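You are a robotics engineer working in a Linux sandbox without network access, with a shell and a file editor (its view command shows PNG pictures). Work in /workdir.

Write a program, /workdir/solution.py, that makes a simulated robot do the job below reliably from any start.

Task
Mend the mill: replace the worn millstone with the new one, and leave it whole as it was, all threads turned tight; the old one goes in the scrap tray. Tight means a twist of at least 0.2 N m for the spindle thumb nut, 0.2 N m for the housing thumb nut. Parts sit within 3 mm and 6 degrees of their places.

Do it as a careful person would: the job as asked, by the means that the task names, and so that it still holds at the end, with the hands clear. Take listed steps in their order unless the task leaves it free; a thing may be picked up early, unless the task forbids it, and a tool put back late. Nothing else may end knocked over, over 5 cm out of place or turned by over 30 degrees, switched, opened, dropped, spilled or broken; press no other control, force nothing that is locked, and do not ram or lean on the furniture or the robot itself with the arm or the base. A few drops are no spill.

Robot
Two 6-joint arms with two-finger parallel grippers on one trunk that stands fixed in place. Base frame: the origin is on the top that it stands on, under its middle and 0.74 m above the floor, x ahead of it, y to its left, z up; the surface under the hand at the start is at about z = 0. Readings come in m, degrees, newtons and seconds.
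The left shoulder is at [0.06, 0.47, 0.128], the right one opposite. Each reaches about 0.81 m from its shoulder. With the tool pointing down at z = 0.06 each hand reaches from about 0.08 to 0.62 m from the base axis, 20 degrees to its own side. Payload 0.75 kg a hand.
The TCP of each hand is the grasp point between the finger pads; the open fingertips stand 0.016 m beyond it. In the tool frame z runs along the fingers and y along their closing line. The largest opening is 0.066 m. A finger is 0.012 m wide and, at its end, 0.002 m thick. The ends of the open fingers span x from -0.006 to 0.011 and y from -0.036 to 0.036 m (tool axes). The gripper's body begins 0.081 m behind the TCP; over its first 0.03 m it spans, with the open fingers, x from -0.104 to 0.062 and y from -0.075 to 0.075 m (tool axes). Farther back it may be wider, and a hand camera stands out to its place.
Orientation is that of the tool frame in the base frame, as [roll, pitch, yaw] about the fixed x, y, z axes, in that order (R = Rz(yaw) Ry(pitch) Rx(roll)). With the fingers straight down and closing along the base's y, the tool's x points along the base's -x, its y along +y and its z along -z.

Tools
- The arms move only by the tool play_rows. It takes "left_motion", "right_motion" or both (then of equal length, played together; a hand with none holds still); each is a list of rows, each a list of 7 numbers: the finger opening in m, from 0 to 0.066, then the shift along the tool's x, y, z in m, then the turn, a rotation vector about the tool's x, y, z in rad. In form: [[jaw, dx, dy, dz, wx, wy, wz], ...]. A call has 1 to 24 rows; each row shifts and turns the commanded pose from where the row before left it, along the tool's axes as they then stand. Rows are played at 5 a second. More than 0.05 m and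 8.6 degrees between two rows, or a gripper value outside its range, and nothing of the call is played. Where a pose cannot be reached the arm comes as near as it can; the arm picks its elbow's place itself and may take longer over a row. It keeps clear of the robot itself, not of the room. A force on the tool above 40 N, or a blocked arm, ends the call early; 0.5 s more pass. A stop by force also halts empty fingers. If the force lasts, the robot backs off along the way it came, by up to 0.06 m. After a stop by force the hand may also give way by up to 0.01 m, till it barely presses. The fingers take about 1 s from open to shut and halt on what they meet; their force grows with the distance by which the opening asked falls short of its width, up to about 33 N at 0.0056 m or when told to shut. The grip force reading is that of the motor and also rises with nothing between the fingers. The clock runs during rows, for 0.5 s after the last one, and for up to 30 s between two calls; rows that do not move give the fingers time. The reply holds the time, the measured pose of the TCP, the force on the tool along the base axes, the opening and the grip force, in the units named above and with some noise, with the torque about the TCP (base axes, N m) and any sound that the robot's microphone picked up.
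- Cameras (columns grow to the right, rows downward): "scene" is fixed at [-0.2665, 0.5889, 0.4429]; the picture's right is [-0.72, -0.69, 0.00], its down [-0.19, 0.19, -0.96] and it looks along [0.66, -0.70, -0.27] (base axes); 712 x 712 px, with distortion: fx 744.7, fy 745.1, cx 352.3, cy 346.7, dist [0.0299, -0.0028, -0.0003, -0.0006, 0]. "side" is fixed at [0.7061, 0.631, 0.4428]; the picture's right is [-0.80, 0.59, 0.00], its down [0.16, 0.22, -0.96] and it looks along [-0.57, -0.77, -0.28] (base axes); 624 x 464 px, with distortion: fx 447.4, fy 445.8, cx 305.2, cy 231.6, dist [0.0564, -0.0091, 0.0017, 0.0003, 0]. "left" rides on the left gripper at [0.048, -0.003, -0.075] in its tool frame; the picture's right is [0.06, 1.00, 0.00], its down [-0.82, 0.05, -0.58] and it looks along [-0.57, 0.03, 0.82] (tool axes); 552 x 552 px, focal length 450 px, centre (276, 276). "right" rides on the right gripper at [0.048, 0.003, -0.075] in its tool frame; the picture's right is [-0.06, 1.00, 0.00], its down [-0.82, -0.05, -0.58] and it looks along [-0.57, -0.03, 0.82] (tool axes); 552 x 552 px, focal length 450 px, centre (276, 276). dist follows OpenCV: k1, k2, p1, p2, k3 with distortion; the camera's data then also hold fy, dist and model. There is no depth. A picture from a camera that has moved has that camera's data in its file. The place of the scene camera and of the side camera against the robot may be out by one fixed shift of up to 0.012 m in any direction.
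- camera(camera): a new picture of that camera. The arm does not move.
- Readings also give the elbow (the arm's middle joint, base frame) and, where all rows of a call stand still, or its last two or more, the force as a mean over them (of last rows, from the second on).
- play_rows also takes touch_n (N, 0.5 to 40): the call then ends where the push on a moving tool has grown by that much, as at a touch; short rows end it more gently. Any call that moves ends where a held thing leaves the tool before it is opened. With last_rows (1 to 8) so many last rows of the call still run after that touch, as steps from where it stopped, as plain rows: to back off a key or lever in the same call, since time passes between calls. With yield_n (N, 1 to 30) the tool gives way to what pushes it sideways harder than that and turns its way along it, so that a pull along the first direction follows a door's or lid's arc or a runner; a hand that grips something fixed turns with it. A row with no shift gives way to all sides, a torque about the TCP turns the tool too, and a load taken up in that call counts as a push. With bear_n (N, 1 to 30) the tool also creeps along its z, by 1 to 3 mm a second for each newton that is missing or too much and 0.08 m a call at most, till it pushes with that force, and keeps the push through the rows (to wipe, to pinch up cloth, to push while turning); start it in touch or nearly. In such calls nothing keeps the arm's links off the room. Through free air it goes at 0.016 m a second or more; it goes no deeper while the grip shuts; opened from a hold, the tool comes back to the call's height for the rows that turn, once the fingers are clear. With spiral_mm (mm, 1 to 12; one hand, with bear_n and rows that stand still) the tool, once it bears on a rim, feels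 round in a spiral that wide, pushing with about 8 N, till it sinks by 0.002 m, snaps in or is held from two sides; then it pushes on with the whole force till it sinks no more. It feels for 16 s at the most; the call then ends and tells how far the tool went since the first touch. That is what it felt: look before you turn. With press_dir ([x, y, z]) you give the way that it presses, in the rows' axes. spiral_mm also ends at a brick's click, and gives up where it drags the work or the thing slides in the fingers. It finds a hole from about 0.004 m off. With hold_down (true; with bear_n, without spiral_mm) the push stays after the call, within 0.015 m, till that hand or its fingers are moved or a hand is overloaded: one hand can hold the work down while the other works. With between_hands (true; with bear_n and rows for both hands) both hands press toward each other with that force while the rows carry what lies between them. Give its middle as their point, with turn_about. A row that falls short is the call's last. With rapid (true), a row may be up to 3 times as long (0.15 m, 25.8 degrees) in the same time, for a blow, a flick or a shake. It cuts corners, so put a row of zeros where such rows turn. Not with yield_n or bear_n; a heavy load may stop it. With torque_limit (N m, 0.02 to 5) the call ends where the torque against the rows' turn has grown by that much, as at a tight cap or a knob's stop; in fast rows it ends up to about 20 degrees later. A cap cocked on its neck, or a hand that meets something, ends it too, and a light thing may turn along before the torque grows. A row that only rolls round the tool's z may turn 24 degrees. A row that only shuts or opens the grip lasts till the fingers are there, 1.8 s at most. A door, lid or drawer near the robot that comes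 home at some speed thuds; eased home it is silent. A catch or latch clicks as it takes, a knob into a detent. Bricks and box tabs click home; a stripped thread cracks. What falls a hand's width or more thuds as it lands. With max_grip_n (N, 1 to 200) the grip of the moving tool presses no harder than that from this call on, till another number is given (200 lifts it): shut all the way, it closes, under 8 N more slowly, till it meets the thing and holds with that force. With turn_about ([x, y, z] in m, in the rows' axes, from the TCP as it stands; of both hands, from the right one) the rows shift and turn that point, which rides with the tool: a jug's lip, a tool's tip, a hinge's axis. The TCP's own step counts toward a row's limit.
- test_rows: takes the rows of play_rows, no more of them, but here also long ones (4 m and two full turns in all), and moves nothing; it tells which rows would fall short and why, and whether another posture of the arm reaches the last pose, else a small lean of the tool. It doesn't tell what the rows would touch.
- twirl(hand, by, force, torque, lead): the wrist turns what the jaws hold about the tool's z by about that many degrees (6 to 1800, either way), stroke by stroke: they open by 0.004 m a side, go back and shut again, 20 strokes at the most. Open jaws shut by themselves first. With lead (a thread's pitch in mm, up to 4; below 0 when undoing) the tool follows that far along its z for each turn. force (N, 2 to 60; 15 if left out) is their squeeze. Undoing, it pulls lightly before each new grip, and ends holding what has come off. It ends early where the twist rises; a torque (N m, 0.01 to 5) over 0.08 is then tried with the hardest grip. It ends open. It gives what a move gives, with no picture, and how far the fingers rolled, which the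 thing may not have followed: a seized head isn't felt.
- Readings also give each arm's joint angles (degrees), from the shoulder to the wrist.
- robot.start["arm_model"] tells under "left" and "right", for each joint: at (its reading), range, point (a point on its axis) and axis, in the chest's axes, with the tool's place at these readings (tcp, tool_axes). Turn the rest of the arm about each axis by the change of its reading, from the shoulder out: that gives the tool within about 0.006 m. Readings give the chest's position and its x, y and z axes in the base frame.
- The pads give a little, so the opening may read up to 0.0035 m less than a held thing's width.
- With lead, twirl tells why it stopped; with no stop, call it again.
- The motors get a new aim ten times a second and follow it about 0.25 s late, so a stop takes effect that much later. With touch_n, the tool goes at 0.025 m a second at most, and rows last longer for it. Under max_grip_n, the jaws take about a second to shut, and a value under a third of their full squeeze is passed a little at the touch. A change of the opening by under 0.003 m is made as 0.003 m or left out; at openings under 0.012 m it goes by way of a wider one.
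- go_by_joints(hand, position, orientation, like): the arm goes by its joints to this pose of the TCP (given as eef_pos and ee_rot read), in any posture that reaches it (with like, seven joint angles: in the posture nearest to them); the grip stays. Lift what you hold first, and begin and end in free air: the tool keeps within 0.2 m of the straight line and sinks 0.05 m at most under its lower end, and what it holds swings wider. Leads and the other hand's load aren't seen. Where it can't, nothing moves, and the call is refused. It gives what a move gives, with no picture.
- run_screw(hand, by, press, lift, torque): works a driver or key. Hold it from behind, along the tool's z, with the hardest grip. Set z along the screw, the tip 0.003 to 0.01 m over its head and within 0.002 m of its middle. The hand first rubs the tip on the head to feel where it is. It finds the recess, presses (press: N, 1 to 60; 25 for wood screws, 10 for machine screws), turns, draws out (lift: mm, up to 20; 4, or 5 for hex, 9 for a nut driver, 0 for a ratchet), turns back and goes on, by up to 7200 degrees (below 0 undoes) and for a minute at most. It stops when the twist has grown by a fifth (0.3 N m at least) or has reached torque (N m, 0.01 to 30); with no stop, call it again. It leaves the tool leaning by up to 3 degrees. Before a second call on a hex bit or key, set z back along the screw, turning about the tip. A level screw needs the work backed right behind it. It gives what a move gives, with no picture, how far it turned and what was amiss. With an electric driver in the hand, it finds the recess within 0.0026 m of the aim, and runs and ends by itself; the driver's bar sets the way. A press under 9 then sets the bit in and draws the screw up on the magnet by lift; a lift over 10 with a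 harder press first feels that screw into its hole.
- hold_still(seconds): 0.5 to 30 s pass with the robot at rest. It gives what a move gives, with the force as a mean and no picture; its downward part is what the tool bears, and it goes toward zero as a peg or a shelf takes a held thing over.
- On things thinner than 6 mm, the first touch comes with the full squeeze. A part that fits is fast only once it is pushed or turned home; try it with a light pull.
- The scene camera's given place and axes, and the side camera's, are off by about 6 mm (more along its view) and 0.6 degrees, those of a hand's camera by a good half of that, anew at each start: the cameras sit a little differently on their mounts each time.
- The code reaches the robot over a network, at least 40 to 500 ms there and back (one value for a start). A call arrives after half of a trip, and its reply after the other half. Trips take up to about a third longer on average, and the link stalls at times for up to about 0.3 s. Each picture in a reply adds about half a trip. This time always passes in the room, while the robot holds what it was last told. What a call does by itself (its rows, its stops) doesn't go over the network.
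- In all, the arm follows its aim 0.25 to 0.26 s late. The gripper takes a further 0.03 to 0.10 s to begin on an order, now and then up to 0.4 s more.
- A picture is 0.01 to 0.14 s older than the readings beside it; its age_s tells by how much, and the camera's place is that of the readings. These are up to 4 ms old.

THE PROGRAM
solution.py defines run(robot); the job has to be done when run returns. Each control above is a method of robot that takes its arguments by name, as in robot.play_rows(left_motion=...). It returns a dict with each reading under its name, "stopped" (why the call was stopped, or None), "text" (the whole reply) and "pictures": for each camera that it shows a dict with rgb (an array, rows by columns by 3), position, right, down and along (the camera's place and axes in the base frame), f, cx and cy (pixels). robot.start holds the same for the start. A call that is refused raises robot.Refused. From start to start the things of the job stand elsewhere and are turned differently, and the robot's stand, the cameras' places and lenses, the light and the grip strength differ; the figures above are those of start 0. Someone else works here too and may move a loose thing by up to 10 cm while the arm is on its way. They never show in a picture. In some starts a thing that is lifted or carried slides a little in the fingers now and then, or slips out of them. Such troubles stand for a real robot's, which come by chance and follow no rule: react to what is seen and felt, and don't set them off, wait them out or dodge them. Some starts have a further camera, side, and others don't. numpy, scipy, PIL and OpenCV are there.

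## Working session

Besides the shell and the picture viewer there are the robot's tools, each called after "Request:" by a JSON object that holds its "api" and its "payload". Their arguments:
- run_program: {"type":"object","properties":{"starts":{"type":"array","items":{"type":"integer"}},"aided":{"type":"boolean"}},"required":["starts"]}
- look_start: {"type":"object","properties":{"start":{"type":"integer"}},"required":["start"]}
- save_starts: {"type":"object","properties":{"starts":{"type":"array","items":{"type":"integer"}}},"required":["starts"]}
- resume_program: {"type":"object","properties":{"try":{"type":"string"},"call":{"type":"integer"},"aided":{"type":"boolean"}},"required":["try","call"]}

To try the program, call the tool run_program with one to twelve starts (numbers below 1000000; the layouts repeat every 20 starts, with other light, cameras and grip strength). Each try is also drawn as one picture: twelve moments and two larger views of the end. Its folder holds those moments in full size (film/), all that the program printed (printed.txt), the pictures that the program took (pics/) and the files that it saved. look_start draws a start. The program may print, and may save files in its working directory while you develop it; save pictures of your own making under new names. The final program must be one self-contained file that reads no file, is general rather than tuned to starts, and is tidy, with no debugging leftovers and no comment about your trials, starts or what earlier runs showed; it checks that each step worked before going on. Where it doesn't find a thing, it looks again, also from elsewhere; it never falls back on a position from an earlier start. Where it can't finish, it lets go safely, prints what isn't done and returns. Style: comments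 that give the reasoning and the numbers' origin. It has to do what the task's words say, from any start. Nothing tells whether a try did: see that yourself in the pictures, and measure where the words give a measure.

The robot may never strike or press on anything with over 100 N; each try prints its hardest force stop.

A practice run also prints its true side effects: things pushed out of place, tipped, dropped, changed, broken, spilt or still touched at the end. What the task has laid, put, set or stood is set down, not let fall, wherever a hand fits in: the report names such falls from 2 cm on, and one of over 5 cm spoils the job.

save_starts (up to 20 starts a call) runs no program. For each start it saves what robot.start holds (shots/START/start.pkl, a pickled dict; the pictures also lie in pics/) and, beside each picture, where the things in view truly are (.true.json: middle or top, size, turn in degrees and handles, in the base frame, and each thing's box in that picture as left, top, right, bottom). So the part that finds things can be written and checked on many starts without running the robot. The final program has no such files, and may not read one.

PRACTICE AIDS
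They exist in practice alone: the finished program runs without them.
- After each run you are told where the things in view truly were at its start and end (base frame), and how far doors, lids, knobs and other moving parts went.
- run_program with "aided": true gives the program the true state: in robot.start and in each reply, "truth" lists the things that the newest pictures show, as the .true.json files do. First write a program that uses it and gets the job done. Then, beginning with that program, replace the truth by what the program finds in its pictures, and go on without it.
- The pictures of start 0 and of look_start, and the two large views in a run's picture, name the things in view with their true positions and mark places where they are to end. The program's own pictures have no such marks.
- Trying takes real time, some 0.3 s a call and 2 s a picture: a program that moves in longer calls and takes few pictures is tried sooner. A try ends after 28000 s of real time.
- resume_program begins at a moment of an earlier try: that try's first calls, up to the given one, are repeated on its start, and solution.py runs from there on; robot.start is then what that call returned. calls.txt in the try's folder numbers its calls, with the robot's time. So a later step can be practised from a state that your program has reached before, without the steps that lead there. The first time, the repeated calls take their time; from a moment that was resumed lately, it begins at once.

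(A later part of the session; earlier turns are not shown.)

```bash
cd /workdir && wc -l src/*.py && cat src/a_geometry.py src/b_vision.py
```

```text
   99 src/a_geometry.py
  190 src/b_vision.py
  128 src/c_shapes.py
  237 src/d_arm.py
  301 src/e_bench.py
  400 src/f_job.py
 1355 total
import itertools

import cv2
import numpy as np
from scipy.linalg import block_diag
from scipy.spatial import ConvexHull
from scipy.spatial.transform import Rotation

norm = np.linalg.norm


# ---------------------------------------------------------------- poses (4 x 4)

def turn(vector):
    return Rotation.from_rotvec(vector).as_matrix()


def frame(place=(0, 0, 0), axes=None):
    T = np.eye(4)
    T[:3, 3] = place
    if axes is not None:
        T[:3, :3] = axes
    return T


def inv(T):
    return frame(-T[:3, :3].T @ T[:3, 3], T[:3, :3].T)


def apply(T, points):
    return np.asarray(points) @ T[:3, :3].T + T[:3, 3]


def twist(T):
    """A pose as six numbers, shift and rotation vector; nudge is the way back."""
    return np.r_[T[:3, 3], Rotation.from_matrix(T[:3, :3]).as_rotvec()]


def nudge(x):
    return frame(x[:3], turn(x[3:]))


def gap(T, U):
    """Shift and turn that lead from U to T, in the axes that both are given in."""
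    return twist(frame(T[:3, 3] - U[:3, 3], T[:3, :3] @ U[:3, :3].T))


def moved(T, x):
    return frame(T[:3, 3] + x[:3], turn(x[3:]) @ T[:3, :3])


def raised(T, height):
    return frame((0, 0, height)) @ T


def spin(angle):
    return frame(axes=turn((0, 0, angle)))


def heading(T):
    return np.arctan2(T[1, 0] - T[0, 1], T[0, 0] + T[1, 1])


def facing(T):
    """The yaw of a tool pose, as downward takes it."""
    return np.arctan2(-T[0, 1], T[1, 1])


def tilt(T):
    return np.arccos(np.clip(T[2, 2], -1, 1))


def wrap(angle, period=2 * np.pi):
    return (angle + period / 2) % period - period / 2


def downward(place, yaw, lean=0.):
    """Tool pose with the fingers down, their tips leaning out towards yaw."""
    return frame(place, turn((0, 0, yaw)) @ turn((0, -lean, 0)) @ np.diag([-1., 1, -1]))


def spread(shift, angle):
    """Covariance of a pose from standard deviations in m and degrees."""
    return np.diag(np.r_[np.ones(3) * shift, np.radians(np.ones(3) * angle)] ** 2)


def grid(reach, step, axes=np.eye(3)):
    """Shifts on a square grid in the plane of the first two of these axes."""
    marks = np.linspace(-reach, reach, 2 * int(round(reach / step)) + 1)
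    return np.array(np.meshgrid(marks, marks)).reshape(2, -1).T @ axes[:3, :2].T


def carried(doubt, T):
    """The covariance of a frame's pose, in the own axes of something that rides on it at T."""
    R = T[:3, :3].T
    A = np.block([[R, R @ np.cross(T[:3, 3], np.eye(3))], [np.zeros((3, 3)), R]])
    return A @ doubt @ A.T


# ---------------------------------------------------------------- finding outlines in pictures

def shade(rgb):
    """Log brightness and two log colour ratios: their steps at an edge hardly
    depend on the light or on a camera's colour cast."""
    log = np.log(np.asarray(rgb, np.float32) + 20)
    return np.stack([0.35 * log.mean(-1), log[..., 0] - log[..., 1],
                     0.8 * (log[..., 1] - log[..., 2])], -1)


SHADES = {name: shade(rgb) for name, rgb in dict(
    wood=(230, 170, 100), green=(70, 120, 75), grey=(190, 170, 145), white=(225, 205, 175),
    black=(50, 40, 35), stone=(235, 205, 155), worn=(150, 100, 60), red=(200, 45, 35),
    brass=(160, 105, 15), steel=(200, 185, 165)).items()}


class Piece:
    """A convex piece of a thing. A 'solid' shows its outline and hides what is behind
    it, a 'screen' only hides; a 'face' is a bright top, a 'hole' a dark opening, and a
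    'throat' a hole that is seen through the open top of a solid."""

    def __init__(self, points, colour, kind='solid', weight=1.):
        self.points, self.colour, self.kind, self.weight = points, colour, kind, weight
        self.planes = None
        if kind in ('solid', 'screen'):
            planes = ConvexHull(points).equations
            self.planes = planes[np.unique(np.round(planes, 4), axis=0, return_index=True)[1]]

    def distance(self, points):
        """About how far each point lies outside the piece."""
        return (points @ self.planes[:, :3].T + self.planes[:, 3]).max(1)

    def depth(self, T, rays):
        """Depth at which rays from the camera enter the piece, which lies at T."""
        normals = self.planes[:, :3] @ T[:3, :3].T
        slope = rays @ normals.T
        slope[np.abs(slope) < 1e-12] = 1e-12
        depth = (normals @ T[:3, 3] - self.planes[:, 3]) / slope
        enter = np.where(slope < 0, depth, 0).max(1)
        leave = np.where(slope > 0, depth, np.inf).min(1)
        return np.where(enter < leave, enter, np.inf)


class View:
    """A hand camera's picture. All poses in here are in the camera's frame."""

    def __init__(self, picture):
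        self.rgb, self.f = picture['rgb'], picture['f']
        self.centre = np.array([picture['cx'], picture['cy']]) - 0.5
        self.size = np.array(self.rgb.shape[1::-1])
        self.shades = shade(cv2.GaussianBlur(self.rgb.astype(np.float32), (0, 0), 0.8))
        self.slopes = {}

    def pixels(self, points):
        return points[..., :2] / np.maximum(points[..., 2:], 1e-3) * self.f + self.centre

    def rays(self, uv):
        return np.concatenate([(uv - self.centre) / self.f, np.ones(uv.shape[:-1] + (1,))], -1)

    def inside(self, uv, margin=4):
        return ((uv > margin) & (uv < self.size - 1 - margin)).all(-1)

    def sample(self, uv, image=None):
        uv = uv.astype(np.float32)
        return cv2.remap(self.shades if image is None else image, uv[..., 0], uv[..., 1],
                         cv2.INTER_LINEAR, borderMode=cv2.BORDER_REPLICATE)

    def red(self, T, reach):
        """The share of red in a square around a pose. Its two colour ratios differ by
        about 0.7, those of light and dark wood by under 0.2."""
        uv = self.pixels(apply(T, grid(reach, reach / 5)))
        return ((self.sample(uv[None])[0] @ (0, 1, -1) > 0.4) & self.inside(uv)).mean()

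    def outline(self, piece, T, spacing):
        """Points along the piece's outline, and the outward direction in the picture."""
        corners = apply(T, piece.points)
        if corners[:, 2].min() < 0.008:
            return np.zeros((0, 3)), np.zeros((0, 2))
        uv = self.pixels(corners)
        i = cv2.convexHull(uv.astype(np.float32), returnPoints=False)[:, 0]
        j = np.roll(i, -1)
        sides = uv[j] - uv[i]
        lengths = norm(sides, axis=1) + 1e-9
        ends = np.r_[0, np.cumsum(lengths)]
        count = int(np.clip(ends[-1] / spacing, 14, 900))
        along = (np.arange(count) + 0.5) * ends[-1] / count
        k = np.searchsorted(ends, along) - 1
        i, j, t = i[k], j[k], (along - ends[k]) / lengths[k]
        t = (t * corners[i, 2] / (t * corners[i, 2] + (1 - t) * corners[j, 2]))[:, None]
        points = piece.points[i] * (1 - t) + piece.points[j] * t
        outward = sides[k, ::-1] * (1, -1) / lengths[k, None]
        outward *= np.sign(((uv[i] - uv.mean(0)) * outward).sum())
        seen = self.inside(self.pixels(apply(T, points)))
        return points[seen], outward[seen]

    def edges(self, pieces, T, others=(), spacing=5):
        """The visible part of the pieces' outlines: points, outward directions, the change
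        of shade to expect across them, and weights. others are (piece, pose) pairs."""
        shown = [p for p in pieces if p.kind != 'screen']
        outlines = [self.outline(p, T, spacing) for p in shown]
        points, outward = (np.vstack(part) for part in zip(*outlines))
        owner = np.repeat(np.arange(len(shown)), [len(o[0]) for o in outlines])
        solids = [(p, U) for p, U in [(p, T) for p in pieces] + list(others)
                  if p.planes is not None]
        depth = apply(T, points)[:, 2]
        uv = self.pixels(apply(T, points))
        on, outside, within = (
            np.array([p.depth(U, self.rays(uv + step * outward)) for p, U in solids])
            for step in (0, 3, -3))
        own = np.array([[p is q and U is T for q in shown] for p, U in solids])[:, owner]
        colours = np.array([p.colour for p, _ in solids] + ['wood'])
        for k, piece in enumerate(shown):
            if piece.kind == 'throat':
                rays = self.rays(uv[owner == k])
                for j in np.flatnonzero(colours[:-1] == piece.colour):
                    entry = apply(inv(T), rays * np.minimum(on[j, owner == k], 9)[:, None])
                    own[j, owner == k] = entry[:, 2] > solids[j][0].points[:, 2].max() - 1e-4
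        keep = np.where(own, np.inf, on).min(0) > depth - 0.0008
        keep &= np.where(own, np.inf, np.minimum(outside, within)).min(0) > depth - 0.008
        behind = np.where(np.isfinite(outside.min(0)), outside.argmin(0), -1)
        change = np.array([SHADES[c] for c in colours])[behind]
        for k, piece in enumerate(shown):
            mine = owner == k
            alike = colours[behind[mine]] == piece.colour
            if piece.kind == 'solid':
                change[mine] -= SHADES[piece.colour]
                keep[mine] &= ~alike
            elif piece.kind == 'face':
                change[mine] = (-1, 0, 0)
                keep[mine] &= alike & (outside[:, mine].min(0) < depth[mine] + 0.008)
            else:
                change[mine] = (1, 0, 0)
        change = change[keep] / norm(change[keep], axis=1, keepdims=True)
        weights = np.array([p.weight for p in shown])[owner[keep]]
        return points[keep], outward[keep], change, weights

    def scan(self, pieces, T, others, shifts, blur=2.5):
        """Tries the outline at each of many shifts. Returns the pose at which the picture
        steps most as expected along it, and a score from 0 to 1."""
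        if blur not in self.slopes:
            soft = cv2.GaussianBlur(self.shades, (0, 0), blur) * blur / 8
            self.slopes[blur] = cv2.Sobel(soft, -1, 1, 0), cv2.Sobel(soft, -1, 0, 1)
        points, outward, change, _ = self.edges(pieces, T, others, spacing=8)
        if len(points) < 12:
            return T, 0.
        uv = self.pixels(apply(T, points) + shifts[:, None])
        slope = sum(self.sample(uv, s) * outward[:, k:k + 1] for k, s in enumerate(self.slopes[blur]))
        scores = (np.clip((slope * change).sum(-1) / 0.05, 0, 1) * self.inside(uv)).mean(1)
        return frame(shifts[scores.argmax()]) @ T, scores.max()

    def crossings(self, uv, outward, change, reach):
        """Places and strengths of the edges on a short line across each outline point."""
        steps = np.arange(-reach - 2., reach + 3)
        line = uv[:, None] + steps[:, None] * outward[:, None]
        aside = (outward[:, ::-1] * (1, -1))[:, None]
        shades = sum(self.sample(line + k * aside) for k in (-1.5, 0, 1.5)) / 3
        rise = np.einsum('ntc,nc->nt', shades[:, 2:] - shades[:, :-2], change)
        before, mid, after = rise[:, :-2], rise[:, 1:-1], rise[:, 2:]
        peak = (mid >= before) & (mid > after) & (mid > 0.025) & (mid > 0.35 * rise.max(1)[:, None])
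        fine = 0.5 * (before - after) / np.minimum(before - 2 * mid + after, -1e-9)
        return steps[2:-2] + np.clip(fine, -0.5, 0.5), np.where(peak, mid, 0)

    def fit(self, pieces, T, doubt, others=(), prior=None, reaches=(12, 8, 4, 3)):
        """Pulls the outline onto the picture's edges, searching less far (pixels) in each
        round; doubt is the covariance of the prior, in the thing's own axes. Returns the
        pose, its covariance, and the share and number of outline points that found an edge."""
        prior = T if prior is None else prior
        stiffness = np.linalg.inv(doubt)
        for reach in reaches:
            points, outward, change, weights = self.edges(pieces, T, others)
            if len(points) < 12:
                return T, doubt, 0., 0
            uv = self.pixels(apply(T, points))
            places, strengths = self.crossings(uv, outward, change, reach)
            for scale in np.geomspace(0.6 * reach, max(0.6, 0.2 * reach), 5):
                X = apply(T, points)
                miss = places - ((self.pixels(X) - uv) * outward).sum(1)[:, None]
                trust = np.sqrt(np.minimum(strengths / 0.3, 1)) / (1 + (miss / scale) ** 2) ** 2
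                best = np.arange(len(points)), trust.argmax(1)
                miss, trust = miss[best], trust[best] * weights / max(1.5, 2 * scale) ** 2
                push = np.c_[outward, -(outward * X[:, :2]).sum(1) / X[:, 2]] * self.f / X[:, 2:]
                push = push @ T[:3, :3]
                J = np.c_[push, np.cross(points, push)]
                total = J.T @ (J * trust[:, None]) + stiffness
                pull = J.T @ (trust * miss) - stiffness @ twist(inv(prior) @ T)
                T = T @ nudge(np.linalg.solve(total, pull))
        found = (trust > 0) & (np.abs(miss) < np.maximum(1.5, 0.0004 * self.f / X[:, 2]))
        return T, np.linalg.inv(total), np.average(found, weights=weights), found.sum()
```

```bash
cd /workdir && cat src/c_shapes.py src/d_arm.py
```

```text
# ---------------------------------------------------------------- the things
# Sizes were measured from hand camera pictures. The mill's frame has its origin on
# the table under the spindle, y along the two studs and x away from the robot.

BOARD = 0.014       # top of the work board
DECK = 0.099        # top of the mill's body
STUD = 0.076        # from the spindle to each stud
TRAY_FLOOR = 0.004
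OPEN = 0.066        # the fingers' widest


def ring(radius, z, y=0.):
    angles = np.arange(40) * np.pi / 20
    return np.c_[radius * np.cos(angles), y + radius * np.sin(angles), np.full(40, z)]


def lathe(*profile, y=0.):
    return np.vstack([ring(radius, z, y) for radius, z in profile])


def rod(radius, low, high, y=0.):
    return lathe((radius, low), (radius, high), y=y)


def block(low, high, radius=1e-4):
    """A box with rounded edges."""
    ways = np.array([w for w in np.ndindex(3, 3, 3) if max(w) == 2], float)
    ways *= radius / norm(ways, axis=1, keepdims=True)
    return np.vstack([np.where(side, high, low) + (ways - radius) * (2 * np.array(side) - 1)
                      for side in np.ndindex(2, 2, 2)])


def fingers(opening, kind='screen'):
    """The two fingers in the tool frame; as a screen they are given a safety margin."""
    margin = 0.0012 if kind == 'screen' else 0.
    corners = ((0.0049, -margin, 0.016), (0.0049, 0.0015 + margin, 0.016),
               (0.0236, 0.0042 - margin, -0.045), (0.0158, 0.0317 + margin, -0.045))
    return [Piece(np.array([(0.0034 + x * (width + margin), side * (opening / 2 + y), z + margin)
                            for x in (1, -1) for width, y, z in corners]), 'black', kind)
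            for side in (1, -1)]


def hand_points(opening):
    """Points on the fingers and on the underside of the gripper's body, for keeping clear."""
    points = [grid(1, 1 / 8) * (0.083, 0.075, 0) + (-0.021, 0, -0.081)]
    for finger in fingers(opening, 'solid'):
        tips, roots = finger.points[[0, 1, 4, 5]], finger.points[[2, 3, 6, 7]]
        points += [tips + (roots - tips) * t for t in np.linspace(0, 1.5, 10)]
    return np.vstack(points)


def pin(radius, low, high, y=0.):
    return Piece(lathe((radius, low), (radius, high - 0.0015), (radius - 0.0008, high), y=y), 'steel')


def wheel(colour, radius, bore, low, high):
    return [Piece(rod(radius, low, high), colour), Piece(ring(radius, high), colour, 'face'),
            Piece(ring(bore, high), colour, 'hole')]


BODY = [Piece(block((-0.0545, -0.0995, 0.016), (0.0545, 0.0995, 0.099), 0.006), 'green'),
        Piece(block((-0.078, -0.014, 0.05), (-0.054, 0.014, 0.083)), 'steel', 'screen'),
        Piece(rod(0.0219, 0.099, 0.103), 'steel'), pin(0.00375, 0.103, 0.135),
        pin(0.0029, 0.099, 0.119, STUD), pin(0.0029, 0.099, 0.119, -STUD)]
HOUSING = [Piece(np.vstack([rod(0.0399, 0, 0.006), rod(0.0134, 0, 0.006, STUD),
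                            rod(0.0134, 0, 0.006, -STUD)]), 'grey'),
           Piece(rod(0.0362, 0.006, 0.036), 'grey'), Piece(rod(0.0252, 0.036, 0.062), 'grey'),
           Piece(ring(0.0179, 0.062), 'grey', 'hole'),
           Piece(ring(0.0039, 0.006, STUD), 'grey', 'hole'),
           Piece(ring(0.0039, 0.006, -STUD), 'grey', 'hole')]
# The funnel's rim is white on white, and its edges vanish in some light, so they count little.
FUNNEL = [Piece(rod(0.017, 0, 0.012), 'white'), Piece(rod(0.0252, 0.012, 0.0217), 'white'),
          Piece(lathe((0.0252, 0.0217), (0.0505, 0.0499), (0.0505, 0.072)), 'white'),
          Piece(ring(0.0505, 0.072), 'white', 'face', 0.3), Piece(ring(0.0465, 0.072), 'white', 'hole', 0.3),
          Piece(ring(0.0136, 0.022), 'white', 'throat')]
NUT = [Piece(rod(0.0076, 0, 0.0092), 'black')] + wheel('black', 0.01305, 0.0032, 0.0092, 0.020)
SPINDLE_NUT = [Piece(rod(0.0076, 0, 0.0068), 'brass')] + wheel('brass', 0.01305, 0.0041, 0.0068, 0.018)
WORN_STONE = wheel('worn', 0.028, 0.0044, 0, 0.020)
NEW_STONE = wheel('stone', 0.028, 0.0044, 0, 0.020)
TRAY = [Piece(block(low, high, 0.002), 'red') for low, high in (
    ((-0.047, -0.057, 0), (0.047, 0.057, 0.004)),
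    ((-0.049, -0.059, 0.002), (-0.045, 0.059, 0.028)), ((0.045, -0.059, 0.002), (0.049, 0.059, 0.028)),
    ((-0.049, -0.059, 0.002), (0.049, -0.055, 0.028)), ((-0.049, 0.055, 0.002), (0.049, 0.059, 0.028)))]


class Thing:
    """A part, with its origin in the middle of its underside.

    pose is in the mill's frame, or in the tool frame while an arm holds it, or None while it
    is not known. seat is its place in the mill. The fingers take it where it is width wide,
    with the TCP at hold, as [off its axis, up]. On its way in it meets its stud or rim at
    entry above the seat, and slides down to rest above the seat, where a thread begins."""

    def __init__(self, name, pieces, seat=None, width=0., hold=(0, 0), entry=0., rest=0.):
        self.name, self.pieces = name, pieces
        self.width, self.hold, self.entry, self.rest = width, hold, entry, rest
        self.opening = min(OPEN, width + 0.016)     # of the fingers, to take it or let it go
        self.seat = self.pose = None if seat is None else frame(seat)
        self.seated, self.holder, self.tight = seat is not None, None, True
        self.taken = None           # how it lay in the fingers when they shut
        self.last = np.eye(4)       # where it was when it got lost
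        self.points = np.vstack([p.points for p in pieces])
        self.radius = norm(self.points[:, :2], axis=1).max()
        self.height = self.points[:, 2].max()
        self.round = np.ptp(self.points[:, 1]) < 1.05 * np.ptp(self.points[:, 0])

    @property
    def place(self):
        """Its pose in the mill's frame, held or not."""
        return self.holder.pose @ self.pose if self.holder else self.pose

    @property
    def lying(self):
        return self.pose is not None and not self.seated and not self.holder

    def leave(self, pose):
        """Notes that it now stands by itself at pose, or with None, that it is lost."""
        if self.pose is not None:
            self.last = self.place
        if self.holder:
            self.holder.held = None
        self.pose, self.holder, self.seated = pose, None, False


class Trouble(Exception):
    """A step did not go as it should."""


# ---------------------------------------------------------------- an arm

JOINTS = [0, 1, 3, 4, 5, 6]     # of the seven readings, the third is no real joint
# Measured by stepping the joints to and fro: each stops this far short of its aim,
FRICTION = np.radians([0.22, 0.6, 0.43, 0.2, 0.25, 0.35])
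# and the weight bends it by this much for each metre of lever.
SOFTNESS = np.radians([0, 2.4, 1.5, 0, 1.5, 0])


class Chain:
    """Kinematics in the base frame, from the arm model of the start."""

    def __init__(self, start, hand):
        model, chest = start['arm_model'][hand], np.array(start['chest position'])
        self.zero = np.radians(model['at'])[JOINTS]
        self.limits = np.radians(model['range'])[JOINTS]
        self.points = np.array(model['point'])[JOINTS] + chest
        self.axes = np.array(model['axis'])[JOINTS]
        self.axes /= norm(self.axes, axis=1, keepdims=True)
        self.tool = frame(model['tcp'] + chest, Rotation.from_matrix(
            np.array(model['tool_axes']).T).as_matrix())

    def forward(self, q):
        """The tool's pose and its Jacobian."""
        G, axes, points = np.eye(4), [], []
        for axis, point, R in zip(self.axes, self.points, turn(self.axes * (q - self.zero)[:, None])):
            axes.append(G[:3, :3] @ axis)
            points.append(apply(G, point))
            G = G @ frame(point - R @ point, R)
        T = G @ self.tool
        return T, np.c_[np.cross(axes, T[:3, 3] - points), axes].T

    def inverse(self, T, q):
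        for _ in range(40):
            U, J = self.forward(q)
            error = gap(T, U)
            if np.abs(error).max() < 1e-5:
                break
            step = np.linalg.solve(J.T @ J + 1e-5 * np.eye(6), J.T @ error)
            q = q + step / max(1, 2 * np.abs(step).max())
            q[2] = max(q[2], 0.25)      # the elbow must not pass through its stretch
        return q


class Arm:
    """An arm, moved in the mill's frame.

    The true tool lies millimetres and degrees from the read one, mostly by a fixed offset in
    each joint. Every picture of the mill refines, in a Kalman filter, these offsets, the
    robot's place against the mill, and a small rest that holds only near the present pose."""

    REST = spread(0.0007, 0.2)
    OFFSETS = np.diag(np.radians([1.5, 1.5, 1.5, 2.5, 2, 2.5]) ** 2)
    # What is added to the doubt when a picture does not agree with the filter.
    SLACK = block_diag(OFFSETS / 6, spread((0.004, 0.004, 0.001), (0.15, 0.15, 1)), np.zeros((6, 6)))

    def __init__(self, robot, hand):
        self.robot, self.hand = robot, hand
        self.side = 1 if hand == 'left' else -1
        self.chain = Chain(robot.start, hand)
        self.wrist = np.sign(self.chain.axes[5] @ self.chain.tool[:3, 2])
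        self.note(robot.start)
        self.jaw, self.held = OPEN, None
        self.drag = np.zeros(6)                 # the way each joint last went, -1 to 1
        self.aim = self.q - self.droop(self.q)  # what the motors are believed to aim at
        self.base, self.state = np.eye(4), np.zeros(18)
        self.doubt = block_diag(self.OFFSETS, spread((0, 0, 0.002), (0.3, 0.3, 0)), self.REST)
        self.learnt_at, self.sees_mill = self.q, False
        # The camera's place in the tool frame as the pictures give it, until the fingers tell better.
        self.camera = inv(self.read) @ self.camera_as_read(robot.start['pictures'][hand])
        self.camera_doubt, self.camera_fits = spread(0.003, 0.35), 0

    @staticmethod
    def camera_as_read(picture):
        axes = np.array([picture['right'], picture['down'], picture['along']]).T
        return frame(picture['position'], Rotation.from_matrix(axes).as_matrix())

    def note(self, reply):
        axes = Rotation.from_euler('xyz', reply[self.hand + '_ee_rot'], degrees=True).as_matrix()
        self.read = frame(reply[self.hand + '_eef_pos'], axes)
        self.q = self.chain.inverse(self.read, np.radians(reply[self.hand + '_joint angles'])[JOINTS])
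        self.opening = reply[self.hand + '_opening']
        self.reply = reply

    def placed(self, q, state):
        return nudge(state[6:12]) @ self.base @ self.chain.forward(q + state[:6])[0] @ nudge(state[12:])

    @property
    def pose(self):
        return self.placed(self.q, self.state)

    @property
    def stand(self):
        """The robot's base frame, as this arm has learnt it."""
        return nudge(self.state[6:12]) @ self.base

    @property
    def shoulder(self):
        return apply(self.stand, self.chain.points[1])

    def bearing(self, place):
        """The direction from the shoulder to a place: the yaw at which the wrist is not rolled."""
        way = np.subtract(place[:2], self.shoulder[:2])
        return np.arctan2(way[1], way[0])

    def joints_for(self, T, q):
        goal = inv(self.stand) @ T @ inv(nudge(self.state[12:]))
        return self.chain.inverse(goal, q + self.state[:6]) - self.state[:6]

    def reaches(self, T):
        """True if the pose is reached with the elbow still bent and the joints off their ends."""
        way = apply(inv(self.stand), T[:3, 3]) - self.chain.points[1]
        guess = np.radians([0, 20, 70, 0, 90, 0])
        guess[0] = self.chain.axes[0, 2] * np.arctan2(way[1], way[0])
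        q = self.joints_for(T, guess)
        low, high = self.chain.limits.T
        return (np.abs(gap(T, self.placed(q, self.state))).max() < 1e-3 and q[2] > np.radians(24)
                and (q > low + 0.04).all() and (q < high - 0.04).all())

    # ---- learning from pictures

    def unsettle(self, shift, angle):
        """Allows for the mill, which stands loose, to have slid by about this much."""
        self.doubt[6:12, 6:12] += spread((shift, shift, 0), (0, 0, angle))

    def rebase(self, move, shift, angle):
        """Moves the robot against the mill, by a move that is known to about this much."""
        self.base, self.state[6:12] = move @ self.stand, 0
        self.unsettle(shift, angle)

    def expect(self):
        """Where the mill should lie in the camera's frame."""
        self.unsettle(0.0002, 0.05)
        fade = np.exp(-norm((self.q - self.learnt_at) * (1, 1, 1, 1, 1, 0.3)) / 0.4)
        keep = np.r_[np.ones(12), np.full(6, fade)]
        self.state, self.doubt = self.state * keep, self.doubt * np.outer(keep, keep)
        self.doubt[12:, 12:] += self.REST * max(1 - fade ** 2, 0.05)
        self.learnt_at = self.q
        pose = self.pose
        self.effect = np.array([twist(pose @ inv(self.placed(self.q, self.state + step)))
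                                for step in 1e-5 * np.eye(18)]).T / 1e-5
        return inv(pose @ self.camera)

    def blur(self, doubt):
        """The covariance of the mill's expected pose, from that of the filter's state."""
        return self.effect @ doubt @ self.effect.T

    def learn(self, mill, doubt):
        """Takes in the mill's fitted pose and covariance, which already include the prior."""
        prior = self.blur(self.doubt)
        gain = self.doubt @ self.effect.T @ np.linalg.inv(prior)
        for _ in range(3):
            self.state = self.state + gain @ twist(self.pose @ self.camera @ mill)
        self.doubt = self.doubt - gain @ (prior - doubt) @ gain.T

    def find_fingers(self, view):
        """Finds how the camera sits on its mount from where the open fingers appear."""
        shape, prior = fingers(self.opening, 'solid'), inv(self.camera)
        start = prior if self.camera_fits else view.scan(shape, prior, (), grid(0.008, 0.0005))[0]
        T, doubt, share, _ = view.fit(shape, start, self.camera_doubt, prior=prior,
                                      reaches=(20, 12, 8, 4, 3))
        if share > 0.6:
            self.camera, self.camera_doubt = inv(T), doubt + spread(0.0002, 0.05)
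            self.camera_fits += 1
        return share

    # ---- moving

    def droop(self, q):
        return -SOFTNESS * self.chain.forward(q)[1][2]

    def play(self, rows, **options):
        """Plays rows of six numbers with the present grip. Returns why they stopped, if they did."""
        for k in range(0, len(rows), 24):
            motion = [[float(self.jaw)] + [float(x) for x in row] for row in rows[k:k + 24]]
            self.note(self.robot.play_rows(**{self.hand + '_motion': motion}, **options))
            if self.reply['stopped']:
                # A stop makes the measured pose the commanded one.
                self.drag, self.aim = np.zeros(6), self.q - self.droop(self.q)
                break
        stopped, thing = self.reply['stopped'] or '', self.held
        if thing and ('left the tool' in stopped or self.opening < thing.width - 0.008):
            thing.leave(None)
            raise Trouble(f'the {thing.name} slipped out of the fingers')
        return stopped

    def go(self, *goals, step=0.03, loaded=False, **options):
        """Moves along straight lines through the goals, slowing down at each. Each joint is
        aimed ahead by its friction and droop. Unless the tool bears on something, the error
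        that is left corrects the belief about the aim, so a second call comes nearer."""
        rows, q, here = [], self.q, self.pose
        aimed = self.chain.forward(self.aim)[0]
        for goal in goals:
            way = gap(goal, here)
            length = max(norm(way[:3]) / step, norm(way[3:]) / 0.11, 1e-6)
            marks = np.linspace(0, 1, int(np.ceil(length)) + 1)[1:]
            for mark in np.r_[marks[:-1], 1 - np.array([0.4, 0.12, 0]) / len(marks)]:
                before, q = q, self.joints_for(moved(here, mark * way), q)
                self.drag = np.clip(self.drag + (q - before) / np.radians(0.08), -1, 1)
                self.aim = q - self.droop(q) + FRICTION * self.drag
                before, aimed = aimed, self.chain.forward(self.aim)[0]
                row = twist(inv(before) @ aimed)
                parts = int(max(norm(row[:3]) / 0.048, norm(row[3:]) / 0.145)) + 1
                rows += [row / parts] * parts
            here = goal
        stopped = self.play(rows, **options)
        if not stopped and not loaded:
            self.aim = self.aim + 0.5 * (self.q - q)
        return stopped

    def grip(self, opening):
        self.jaw = opening
        self.play([np.zeros(6)])
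        return self.opening

    @property
    def rolled(self):
        """The wrist's roll in degrees, clockwise as seen from above."""
        return np.degrees(self.wrist * self.q[5])

    def torque(self):
        """The wrist's clockwise twist at rest, its own friction included."""
        self.play([np.zeros(6)] * 2)
        return -self.read[:3, 2] @ self.reply[self.hand + '_moment']

    def roll(self, to, jaw=None, step=23.9, **options):
        """Sets the jaws, then turns the last joint alone to an angle in degrees."""
        angle = np.radians(to) - self.wrist * self.aim[5]
        count = int(abs(angle) / np.radians(step)) + 1
        rows = [(0, 0, 0, 0, 0, angle / count)] * count
        if jaw is not None:
            self.jaw, rows = jaw, [np.zeros(6)] + rows
        self.aim[5] += self.wrist * angle
        self.drag[5] = np.sign(self.wrist * angle)
        return self.play(rows, **options)
```

```bash
cd /workdir && cat src/e_bench.py
```

```text
# ---------------------------------------------------------------- what is where

LEANS = (0, 0.15, 0.3, 0.45, 0.6)                               # rad; leaning out adds reach
TURNS = np.radians([0, 25, -25, 50, -50, 75, -75, 100, -100])   # rolls of the wrist, the least first


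class Bench:
    """Both arms and all that is known about the things, in the mill's frame."""

    def __init__(self, robot):
        self.robot = robot
        self.arms = Arm(robot, 'left'), Arm(robot, 'right')
        # Each hold leaves the fingertips 4 to 6 mm over what the part stands on, or, on
        # the housing's neck and the funnel's rim, as deep as their shape allows.
        self.funnel = Thing('funnel', FUNNEL, (0, 0, 0.149), 0.004, (0.0485, 0.071), 0.012)
        self.nuts = [Thing(name + ' housing nut', NUT, (0, y, 0.105), 0.0263, (0, 0.022), 0.014, 0.006)
                     for name, y in (('left', STUD), ('right', -STUD))]
        self.housing = Thing('housing', HOUSING, (0, 0, DECK), 0.0504, (0, 0.058), 0.020)
        self.spindle_nut = Thing('spindle nut', SPINDLE_NUT, (0, 0, 0.123), 0.0263, (0, 0.021),
                                 0.012, 0.0075)
        self.worn, self.new = (Thing(name, pieces, (0, 0, 0.103), 0.056, (0, 0.020), 0.032)
                               for name, pieces in (('worn stone', WORN_STONE), ('new stone', NEW_STONE)))
        self.new.leave(None)
        self.tray = Thing('scrap tray', TRAY)
        self.things = [self.funnel, *self.nuts, self.housing, self.spindle_nut, self.worn,
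                       self.new, self.tray]
        self.board = np.eye(4)      # the work board's pose: the mill's own as it was first found

    def other(self, arm):
        return self.arms[arm is self.arms[0]]

    def nearest(self, place):
        """The arms, the one nearer to a place first."""
        return sorted(self.arms, key=lambda arm: norm(arm.shoulder - place))

    def mill(self, without=None):
        """The pieces of the mill's body and of all that sits in it."""
        return BODY + [Piece(apply(t.pose, p.points), p.colour, p.kind, p.weight)
                       for t in self.things if t.seated and t is not without for p in t.pieces]

    def around(self, arm, without=None):
        """The fingers and the loose things as (piece, pose in the arm's camera) pairs."""
        tool, world = inv(arm.camera), inv(arm.pose @ arm.camera)
        pairs = [(p, tool) for p in fingers(arm.opening)]
        for t in self.things:
            if t is not without and (t.lying or t.holder):
                pairs += [(p, world @ t.place) for p in t.pieces]
        return pairs

    def level(self, place):
        """The height of what a thing would stand on at a place."""
        x, y, _ = apply(inv(self.board), (*place[:2], 0))
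        if abs(place[0]) < 0.052 and abs(place[1]) < 0.097:
            return DECK
        if self.tray.lying:
            within = apply(inv(self.tray.pose), (*place[:2], 0))
            if abs(within[0]) < 0.045 and abs(within[1]) < 0.055:
                return self.tray.pose[2, 3] + TRAY_FLOOR
        return BOARD if -0.145 < x < 0.165 and abs(y) < 0.425 else 0.

    # ---- seeing

    def picture(self, arm):
        view = View(self.robot.camera(camera=arm.hand)['pictures'][arm.hand])
        if arm.camera_fits < 3 and arm.opening > 0.06 and not arm.held:
            arm.find_fingers(view)
        return view

    def look(self, arm, without=None):
        """Takes a picture, and corrects by it the held thing's pose and the arm's own."""
        view, thing = self.picture(arm), arm.held
        # The funnel's wall is too thin for the opening alone to tell whether it is still held.
        if thing and self.sight_held(arm, view) < 0.25 and arm.opening < 0.001:
            thing.leave(None)
            raise Trouble(f'the {thing.name} is not in the fingers')
        view.mill = self.sight_mill(arm, view, without)
        view.world, view.arm = inv(arm.pose @ arm.camera), arm
        return view

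    def sight_mill(self, arm, view, without=None):
        """Fits the mill in a picture and lets the arm learn from it. False if it is not seen."""
        pieces, others = self.mill(without), self.around(arm)
        prior = arm.expect()
        doubt = arm.blur(arm.doubt)
        T, after, share, count = view.fit(pieces, prior, doubt, others, prior, (18, 12, 8, 4, 3))
        surprise = twist(inv(prior) @ T)
        odd = surprise @ np.linalg.solve(doubt, surprise) > 25
        if odd or share < 0.75:
            # The mill may have slid, or the arm have learnt amiss. A fit with a looser prior
            # is believed if it rests on many edges and is clearly the better.
            doubt = arm.blur(arm.doubt + arm.SLACK)
            starts = T, view.scan(pieces, prior, others, grid(0.02, 0.0015))[0]
            loose = max((view.fit(pieces, start, doubt, others, prior, (24, 18, 12, 8, 4, 3))
                         for start in starts), key=lambda fit: fit[2])
            if loose[2] > max(0 if odd else share + 0.06, 0.5) and loose[3] > 120:
                arm.doubt = arm.doubt + arm.SLACK
                (T, after, share, count), odd = loose, False
        seen = share > 0.5 and count > 30 and not odd
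        if seen:
            arm.learn(T, after)
        return seen

    def search_mill(self, arm, view):
        """Finds the mill with no idea of its place: tries every turn of it on each large
        green patch. Moves the arm's frame onto it and returns that move, or None."""
        camera = arm.pose @ arm.camera
        green = cv2.morphologyEx((view.shades[..., 1] < -0.12).astype(np.uint8),
                                 cv2.MORPH_OPEN, np.ones((5, 5)))
        _, _, stats, middles = cv2.connectedComponentsWithStats(green)
        pieces, others, tries = self.mill(), [(p, inv(arm.camera)) for p in fingers(arm.opening)], []
        for k in 1 + np.argsort(-stats[1:, cv2.CC_STAT_AREA])[:3]:
            ray = camera[:3, :3] @ view.rays(middles[k])
            place = camera[:3, 3] + ray * (0.075 - camera[2, 3]) / min(ray[2], -1e-3)
            if stats[k, cv2.CC_STAT_AREA] > 1500 and norm(place - arm.shoulder) < 0.9:
                tries += [view.scan(pieces, inv(camera) @ frame((*place[:2], 0)) @ spin(yaw), others,
                                    grid(0.08, 0.004, inv(camera)), blur=5)
                          for yaw in np.radians(np.arange(-90, 90, 6))]
        fits = [view.fit(pieces, T, spread(0.03, 6), others, reaches=(24, 16, 12, 8, 4, 3))
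                for T, _ in sorted(tries, key=lambda t: -t[1])[:5]]
        fits = [f for f in fits if f[2] > 0.58 and f[3] > 120]
        if not fits:
            return None
        T = max(fits, key=lambda f: f[2])[0]
        if abs(heading(camera @ T)) > np.pi / 2:    # it looks the same when turned half round
            T = T @ spin(np.pi)
        move = inv(frame((*(camera @ T)[:2, 3], 0)) @ spin(heading(camera @ T)))
        arm.rebase(move, 0.05, 10)
        prior = arm.expect()
        arm.learn(*view.fit(pieces, T, arm.blur(arm.doubt), others, prior, (4, 3))[:2])
        arm.doubt = arm.doubt + arm.SLACK       # a view from this far can be a degree out
        return move

    def sight_held(self, arm, view):
        """Finds how the thing lies in the fingers. It is expected as it was taken; if it is not
        there it has slid, which it can only do along the pads or round their closing line."""
        thing, tool = arm.held, inv(arm.camera)
        world = inv(arm.pose @ arm.camera)
        others = self.around(arm, thing) + [(p, world) for p in self.mill()]
        loose = (0.003, 4) if thing.hold[0] else (0.0012, 1.5)
        fit = view.fit(thing.pieces, tool @ thing.taken, carried(spread(*loose), thing.taken),
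                       others, reaches=(16, 8, 4, 3))
        if fit[2] < 0.6:
            along = grid(0.012, 0.001, tool[:3, [0, 2]])
            starts = [view.scan(thing.pieces, tool @ frame(axes=turn((0, angle, 0))) @ thing.taken,
                                others, along) for angle in np.radians(np.arange(-32, 33, 8))]
            doubt = carried(spread((0.005, 0.001, 0.005), (3, 8, 3)), thing.taken)
            other = max((view.fit(thing.pieces, T, doubt, others, reaches=(16, 8, 4, 3))
                         for T, _ in sorted(starts, key=lambda s: -s[1])[:3]), key=lambda f: f[2])
            if other[2] > max(fit[2] + 0.12, 0.45):
                fit, thing.taken = other, arm.camera @ other[0]
        if fit[2] > 0.35:
            thing.pose = arm.camera @ fit[0]
        return fit[2]

    def sight(self, view, thing, guess, reach=0.012):
        """Looks for a thing standing within reach of a guess. Returns its pose and how well it fits."""
        others = self.around(view.arm, thing) + [(p, view.world) for p in self.mill(thing)]
        T = view.scan(thing.pieces, view.world @ guess, others, grid(reach, 0.001, view.world))[0]
        doubt = spread((0.005, 0.005, 0.001), (0.5, 0.5, 8))
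        T, _, share, count = view.fit(thing.pieces, T, doubt, others)
        T = inv(view.world) @ T
        return frame(T[:3, 3]) @ spin(heading(T)), share * (count > 25)

    def search(self, view, thing):
        """Looks for a thing all over the part of the bench that a picture shows."""
        tiles = apply(self.board, [tile for tile in grid(0.45, 0.05) if abs(tile[0]) < 0.21])
        tiles[:, 2] = [self.level(tile) for tile in tiles]
        tiles = tiles[view.inside(view.pixels(apply(view.world, tiles)), -20)]
        if thing is self.tray:
            tiles = [tile for tile in tiles if view.red(view.world @ frame(tile), 0.035) > 0.3]
        turns = [0] if thing.round else np.radians(np.arange(-90, 90, 12))
        others, shifts = self.around(view.arm)[:2], grid(0.026, 0.002, view.world)
        tries = [view.scan(thing.pieces, view.world @ frame(tile) @ spin(heading(thing.last) + angle),
                           others, shifts) for tile in tiles for angle in turns]
        finds = []
        for T, _ in sorted(tries, key=lambda t: -t[1])[:8]:
            T = inv(view.world) @ T
            T[2, 3] = self.level(T[:3, 3])
            pose, share = self.sight(view, thing, T, 0.008)
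            if share > 0.65 and self.plausible(view, thing, pose):
                finds.append((share, pose))
        if finds:
            thing.leave(max(finds, key=lambda f: f[0])[1])

    def plausible(self, view, thing, pose):
        """A find has to be mostly in view, and must not lie within something else."""
        T = view.world @ pose
        others = self.around(view.arm, thing) + [(p, view.world) for p in self.mill(thing)]
        shown, whole = (len(view.edges(thing.pieces, T, o)[0]) for o in (others, ()))
        if shown < 0.5 * whole or view.inside(view.pixels(apply(T, thing.points))).mean() < 0.7:
            return False
        if thing is self.tray:
            return view.red(T, 0.043) > 0.35
        core = (thing.points + thing.points.mean(0)) / 2
        return self.clearance(apply(pose, core), thing) > -0.002

    def overlook(self, arm, place, angle=0., leans=(0, 0.2, -0.25, 0.4, 0.6)):
        """Looks at a place from over everything, so that it shows in the upper half of
        the picture, which the fingers leave free."""
        for lean in leans:
            tool = downward((0, 0, 0.26), arm.bearing(place) + angle, lean)
            camera = tool @ arm.camera
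            ray = camera[:3, :3] @ (0, -0.25, 1)
            tool[:3, 3] += place - camera[:3, 3] - ray * (place[2] - camera[2, 3]) / ray[2]
            if arm.reaches(tool):
                self.travel(arm, tool)
                break
        return self.look(arm)

    def locate(self, arm):
        """Lets an arm find the mill, from one place after another over the middle of the bench."""
        for x, y, angle in ((0.24, 0.2, 0), (0.2, 0.1, 0), (0.2, 0.25, -0.6), (0.3, 0.3, -0.3),
                            (0.22, 0.38, 0.6), (0.15, 0.25, 0)):
            place = apply(arm.stand, (x, y * arm.side, 0.33))
            self.travel(arm, downward(place, arm.bearing(place) + angle * arm.side))
            move = self.search_mill(arm, self.picture(arm))
            if move is not None:
                return move
        raise Trouble('the mill cannot be found')

    def survey(self):
        """Has each arm learn where the mill is, and checks on the things on its side."""
        for arm in self.arms:
            if arm.held:
                continue
            if not (arm.sees_mill and self.overlook(arm, (0, 0, DECK), leans=(0.4, 0.2)).mill):
                move = self.locate(arm)
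                if arm.sees_mill:
                    self.follow(move, self.other(arm))
                arm.sees_mill = True
                self.overlook(arm, (0, 0, DECK), leans=(0.4, 0.2))
            for x, y in ((-0.08, 0.19), (0.06, 0.28)):
                view = self.overlook(arm, apply(self.board, (x, y * arm.side, BOARD)))
                for thing in self.things:
                    if thing.pose is None or (thing.lying and self.missing(view, thing)):
                        self.search(view, thing)
        for thing in self.things:
            self.find(thing)

    def follow(self, move, arm):
        """The mill has been moved, so all else now lies otherwise against it."""
        arm.rebase(move, 0.003, 1)
        self.board = move @ self.board
        for thing in self.things:
            thing.last = move @ thing.last
            if thing.lying:
                thing.pose = move @ thing.pose

    def missing(self, view, thing):
        shown = view.inside(view.pixels(apply(view.world @ thing.pose, thing.points))).all()
        return shown and self.sight(view, thing, thing.pose)[1] < 0.5

    def find(self, thing):
        """Looks for a lost thing, first where it last was, then farther and farther from there."""
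        last = thing.last[:3, 3] * (1, 1, 0)
        places = apply(self.board, [(x, y, 0) for x in (-0.1, 0.1) for y in np.linspace(-0.36, 0.36, 5)])
        places = [last] + sorted(places, key=lambda place: norm(place - last))
        for angle in (0, 0.7):
            for place in places:
                if thing.pose is None:
                    arm = self.nearest(place)[0]
                    self.search(self.overlook(arm, place + (0, 0, BOARD), angle * arm.side), thing)
        if thing.pose is None:
            raise Trouble(f'the {thing.name} cannot be found')

    # ---- keeping clear

    def clearance(self, points, without=None):
        """How near these points come to the mill or to a thing that lies about."""
        pairs = [(p, np.eye(4)) for p in self.mill(without)]
        pairs += [(p, t.pose) for t in self.things if t.lying and t is not without for p in t.pieces]
        return min(p.distance(apply(inv(T), points)).min() for p, T in pairs if p.planes is not None)

    def travel(self, arm, goal, alone=True):
        """Goes up, across and down, no higher than it takes to clear everything by 18 mm.
        The other arm first makes room."""
        if alone:
            self.retire(self.other(arm))
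        points = hand_points(max(arm.opening, arm.jaw))
        if arm.held:
            points = np.vstack([points, apply(arm.held.pose, arm.held.points[::3])])
        here = arm.pose
        for height in min(here[2, 3], goal[2, 3]) + np.arange(0, 0.3, 0.01):
            begin, end = (raised(T, max(height - T[2, 3], 0)) for T in (here, goal))
            way = gap(end, begin)
            marks = np.linspace(0, 1, int(norm(way[:3]) / 0.02 + norm(way[3:]) / 0.3) + 2)
            if height > 0.315 or all(self.clearance(apply(moved(begin, t * way), points)) > 0.018
                                     for t in marks):
                break
        corners = [T for T, U in ((begin, here), (end, goal)) if T[2, 3] > U[2, 3] + 0.002]
        if arm.go(*corners, goal):
            raise Trouble(f'the {arm.hand} arm met something on its way')

    def retire(self, arm):
        """Takes an arm out of the other's way, to its own side."""
        place = apply(arm.stand, (0.29, 0.44 * arm.side, 0.26))
        if norm((arm.pose[:3, 3] - place)[:2]) > 0.05:
            place[2] = np.clip(arm.pose[2, 3], 0.22, 0.33)
            self.travel(arm, downward(place, arm.bearing(place)), alone=False)
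```

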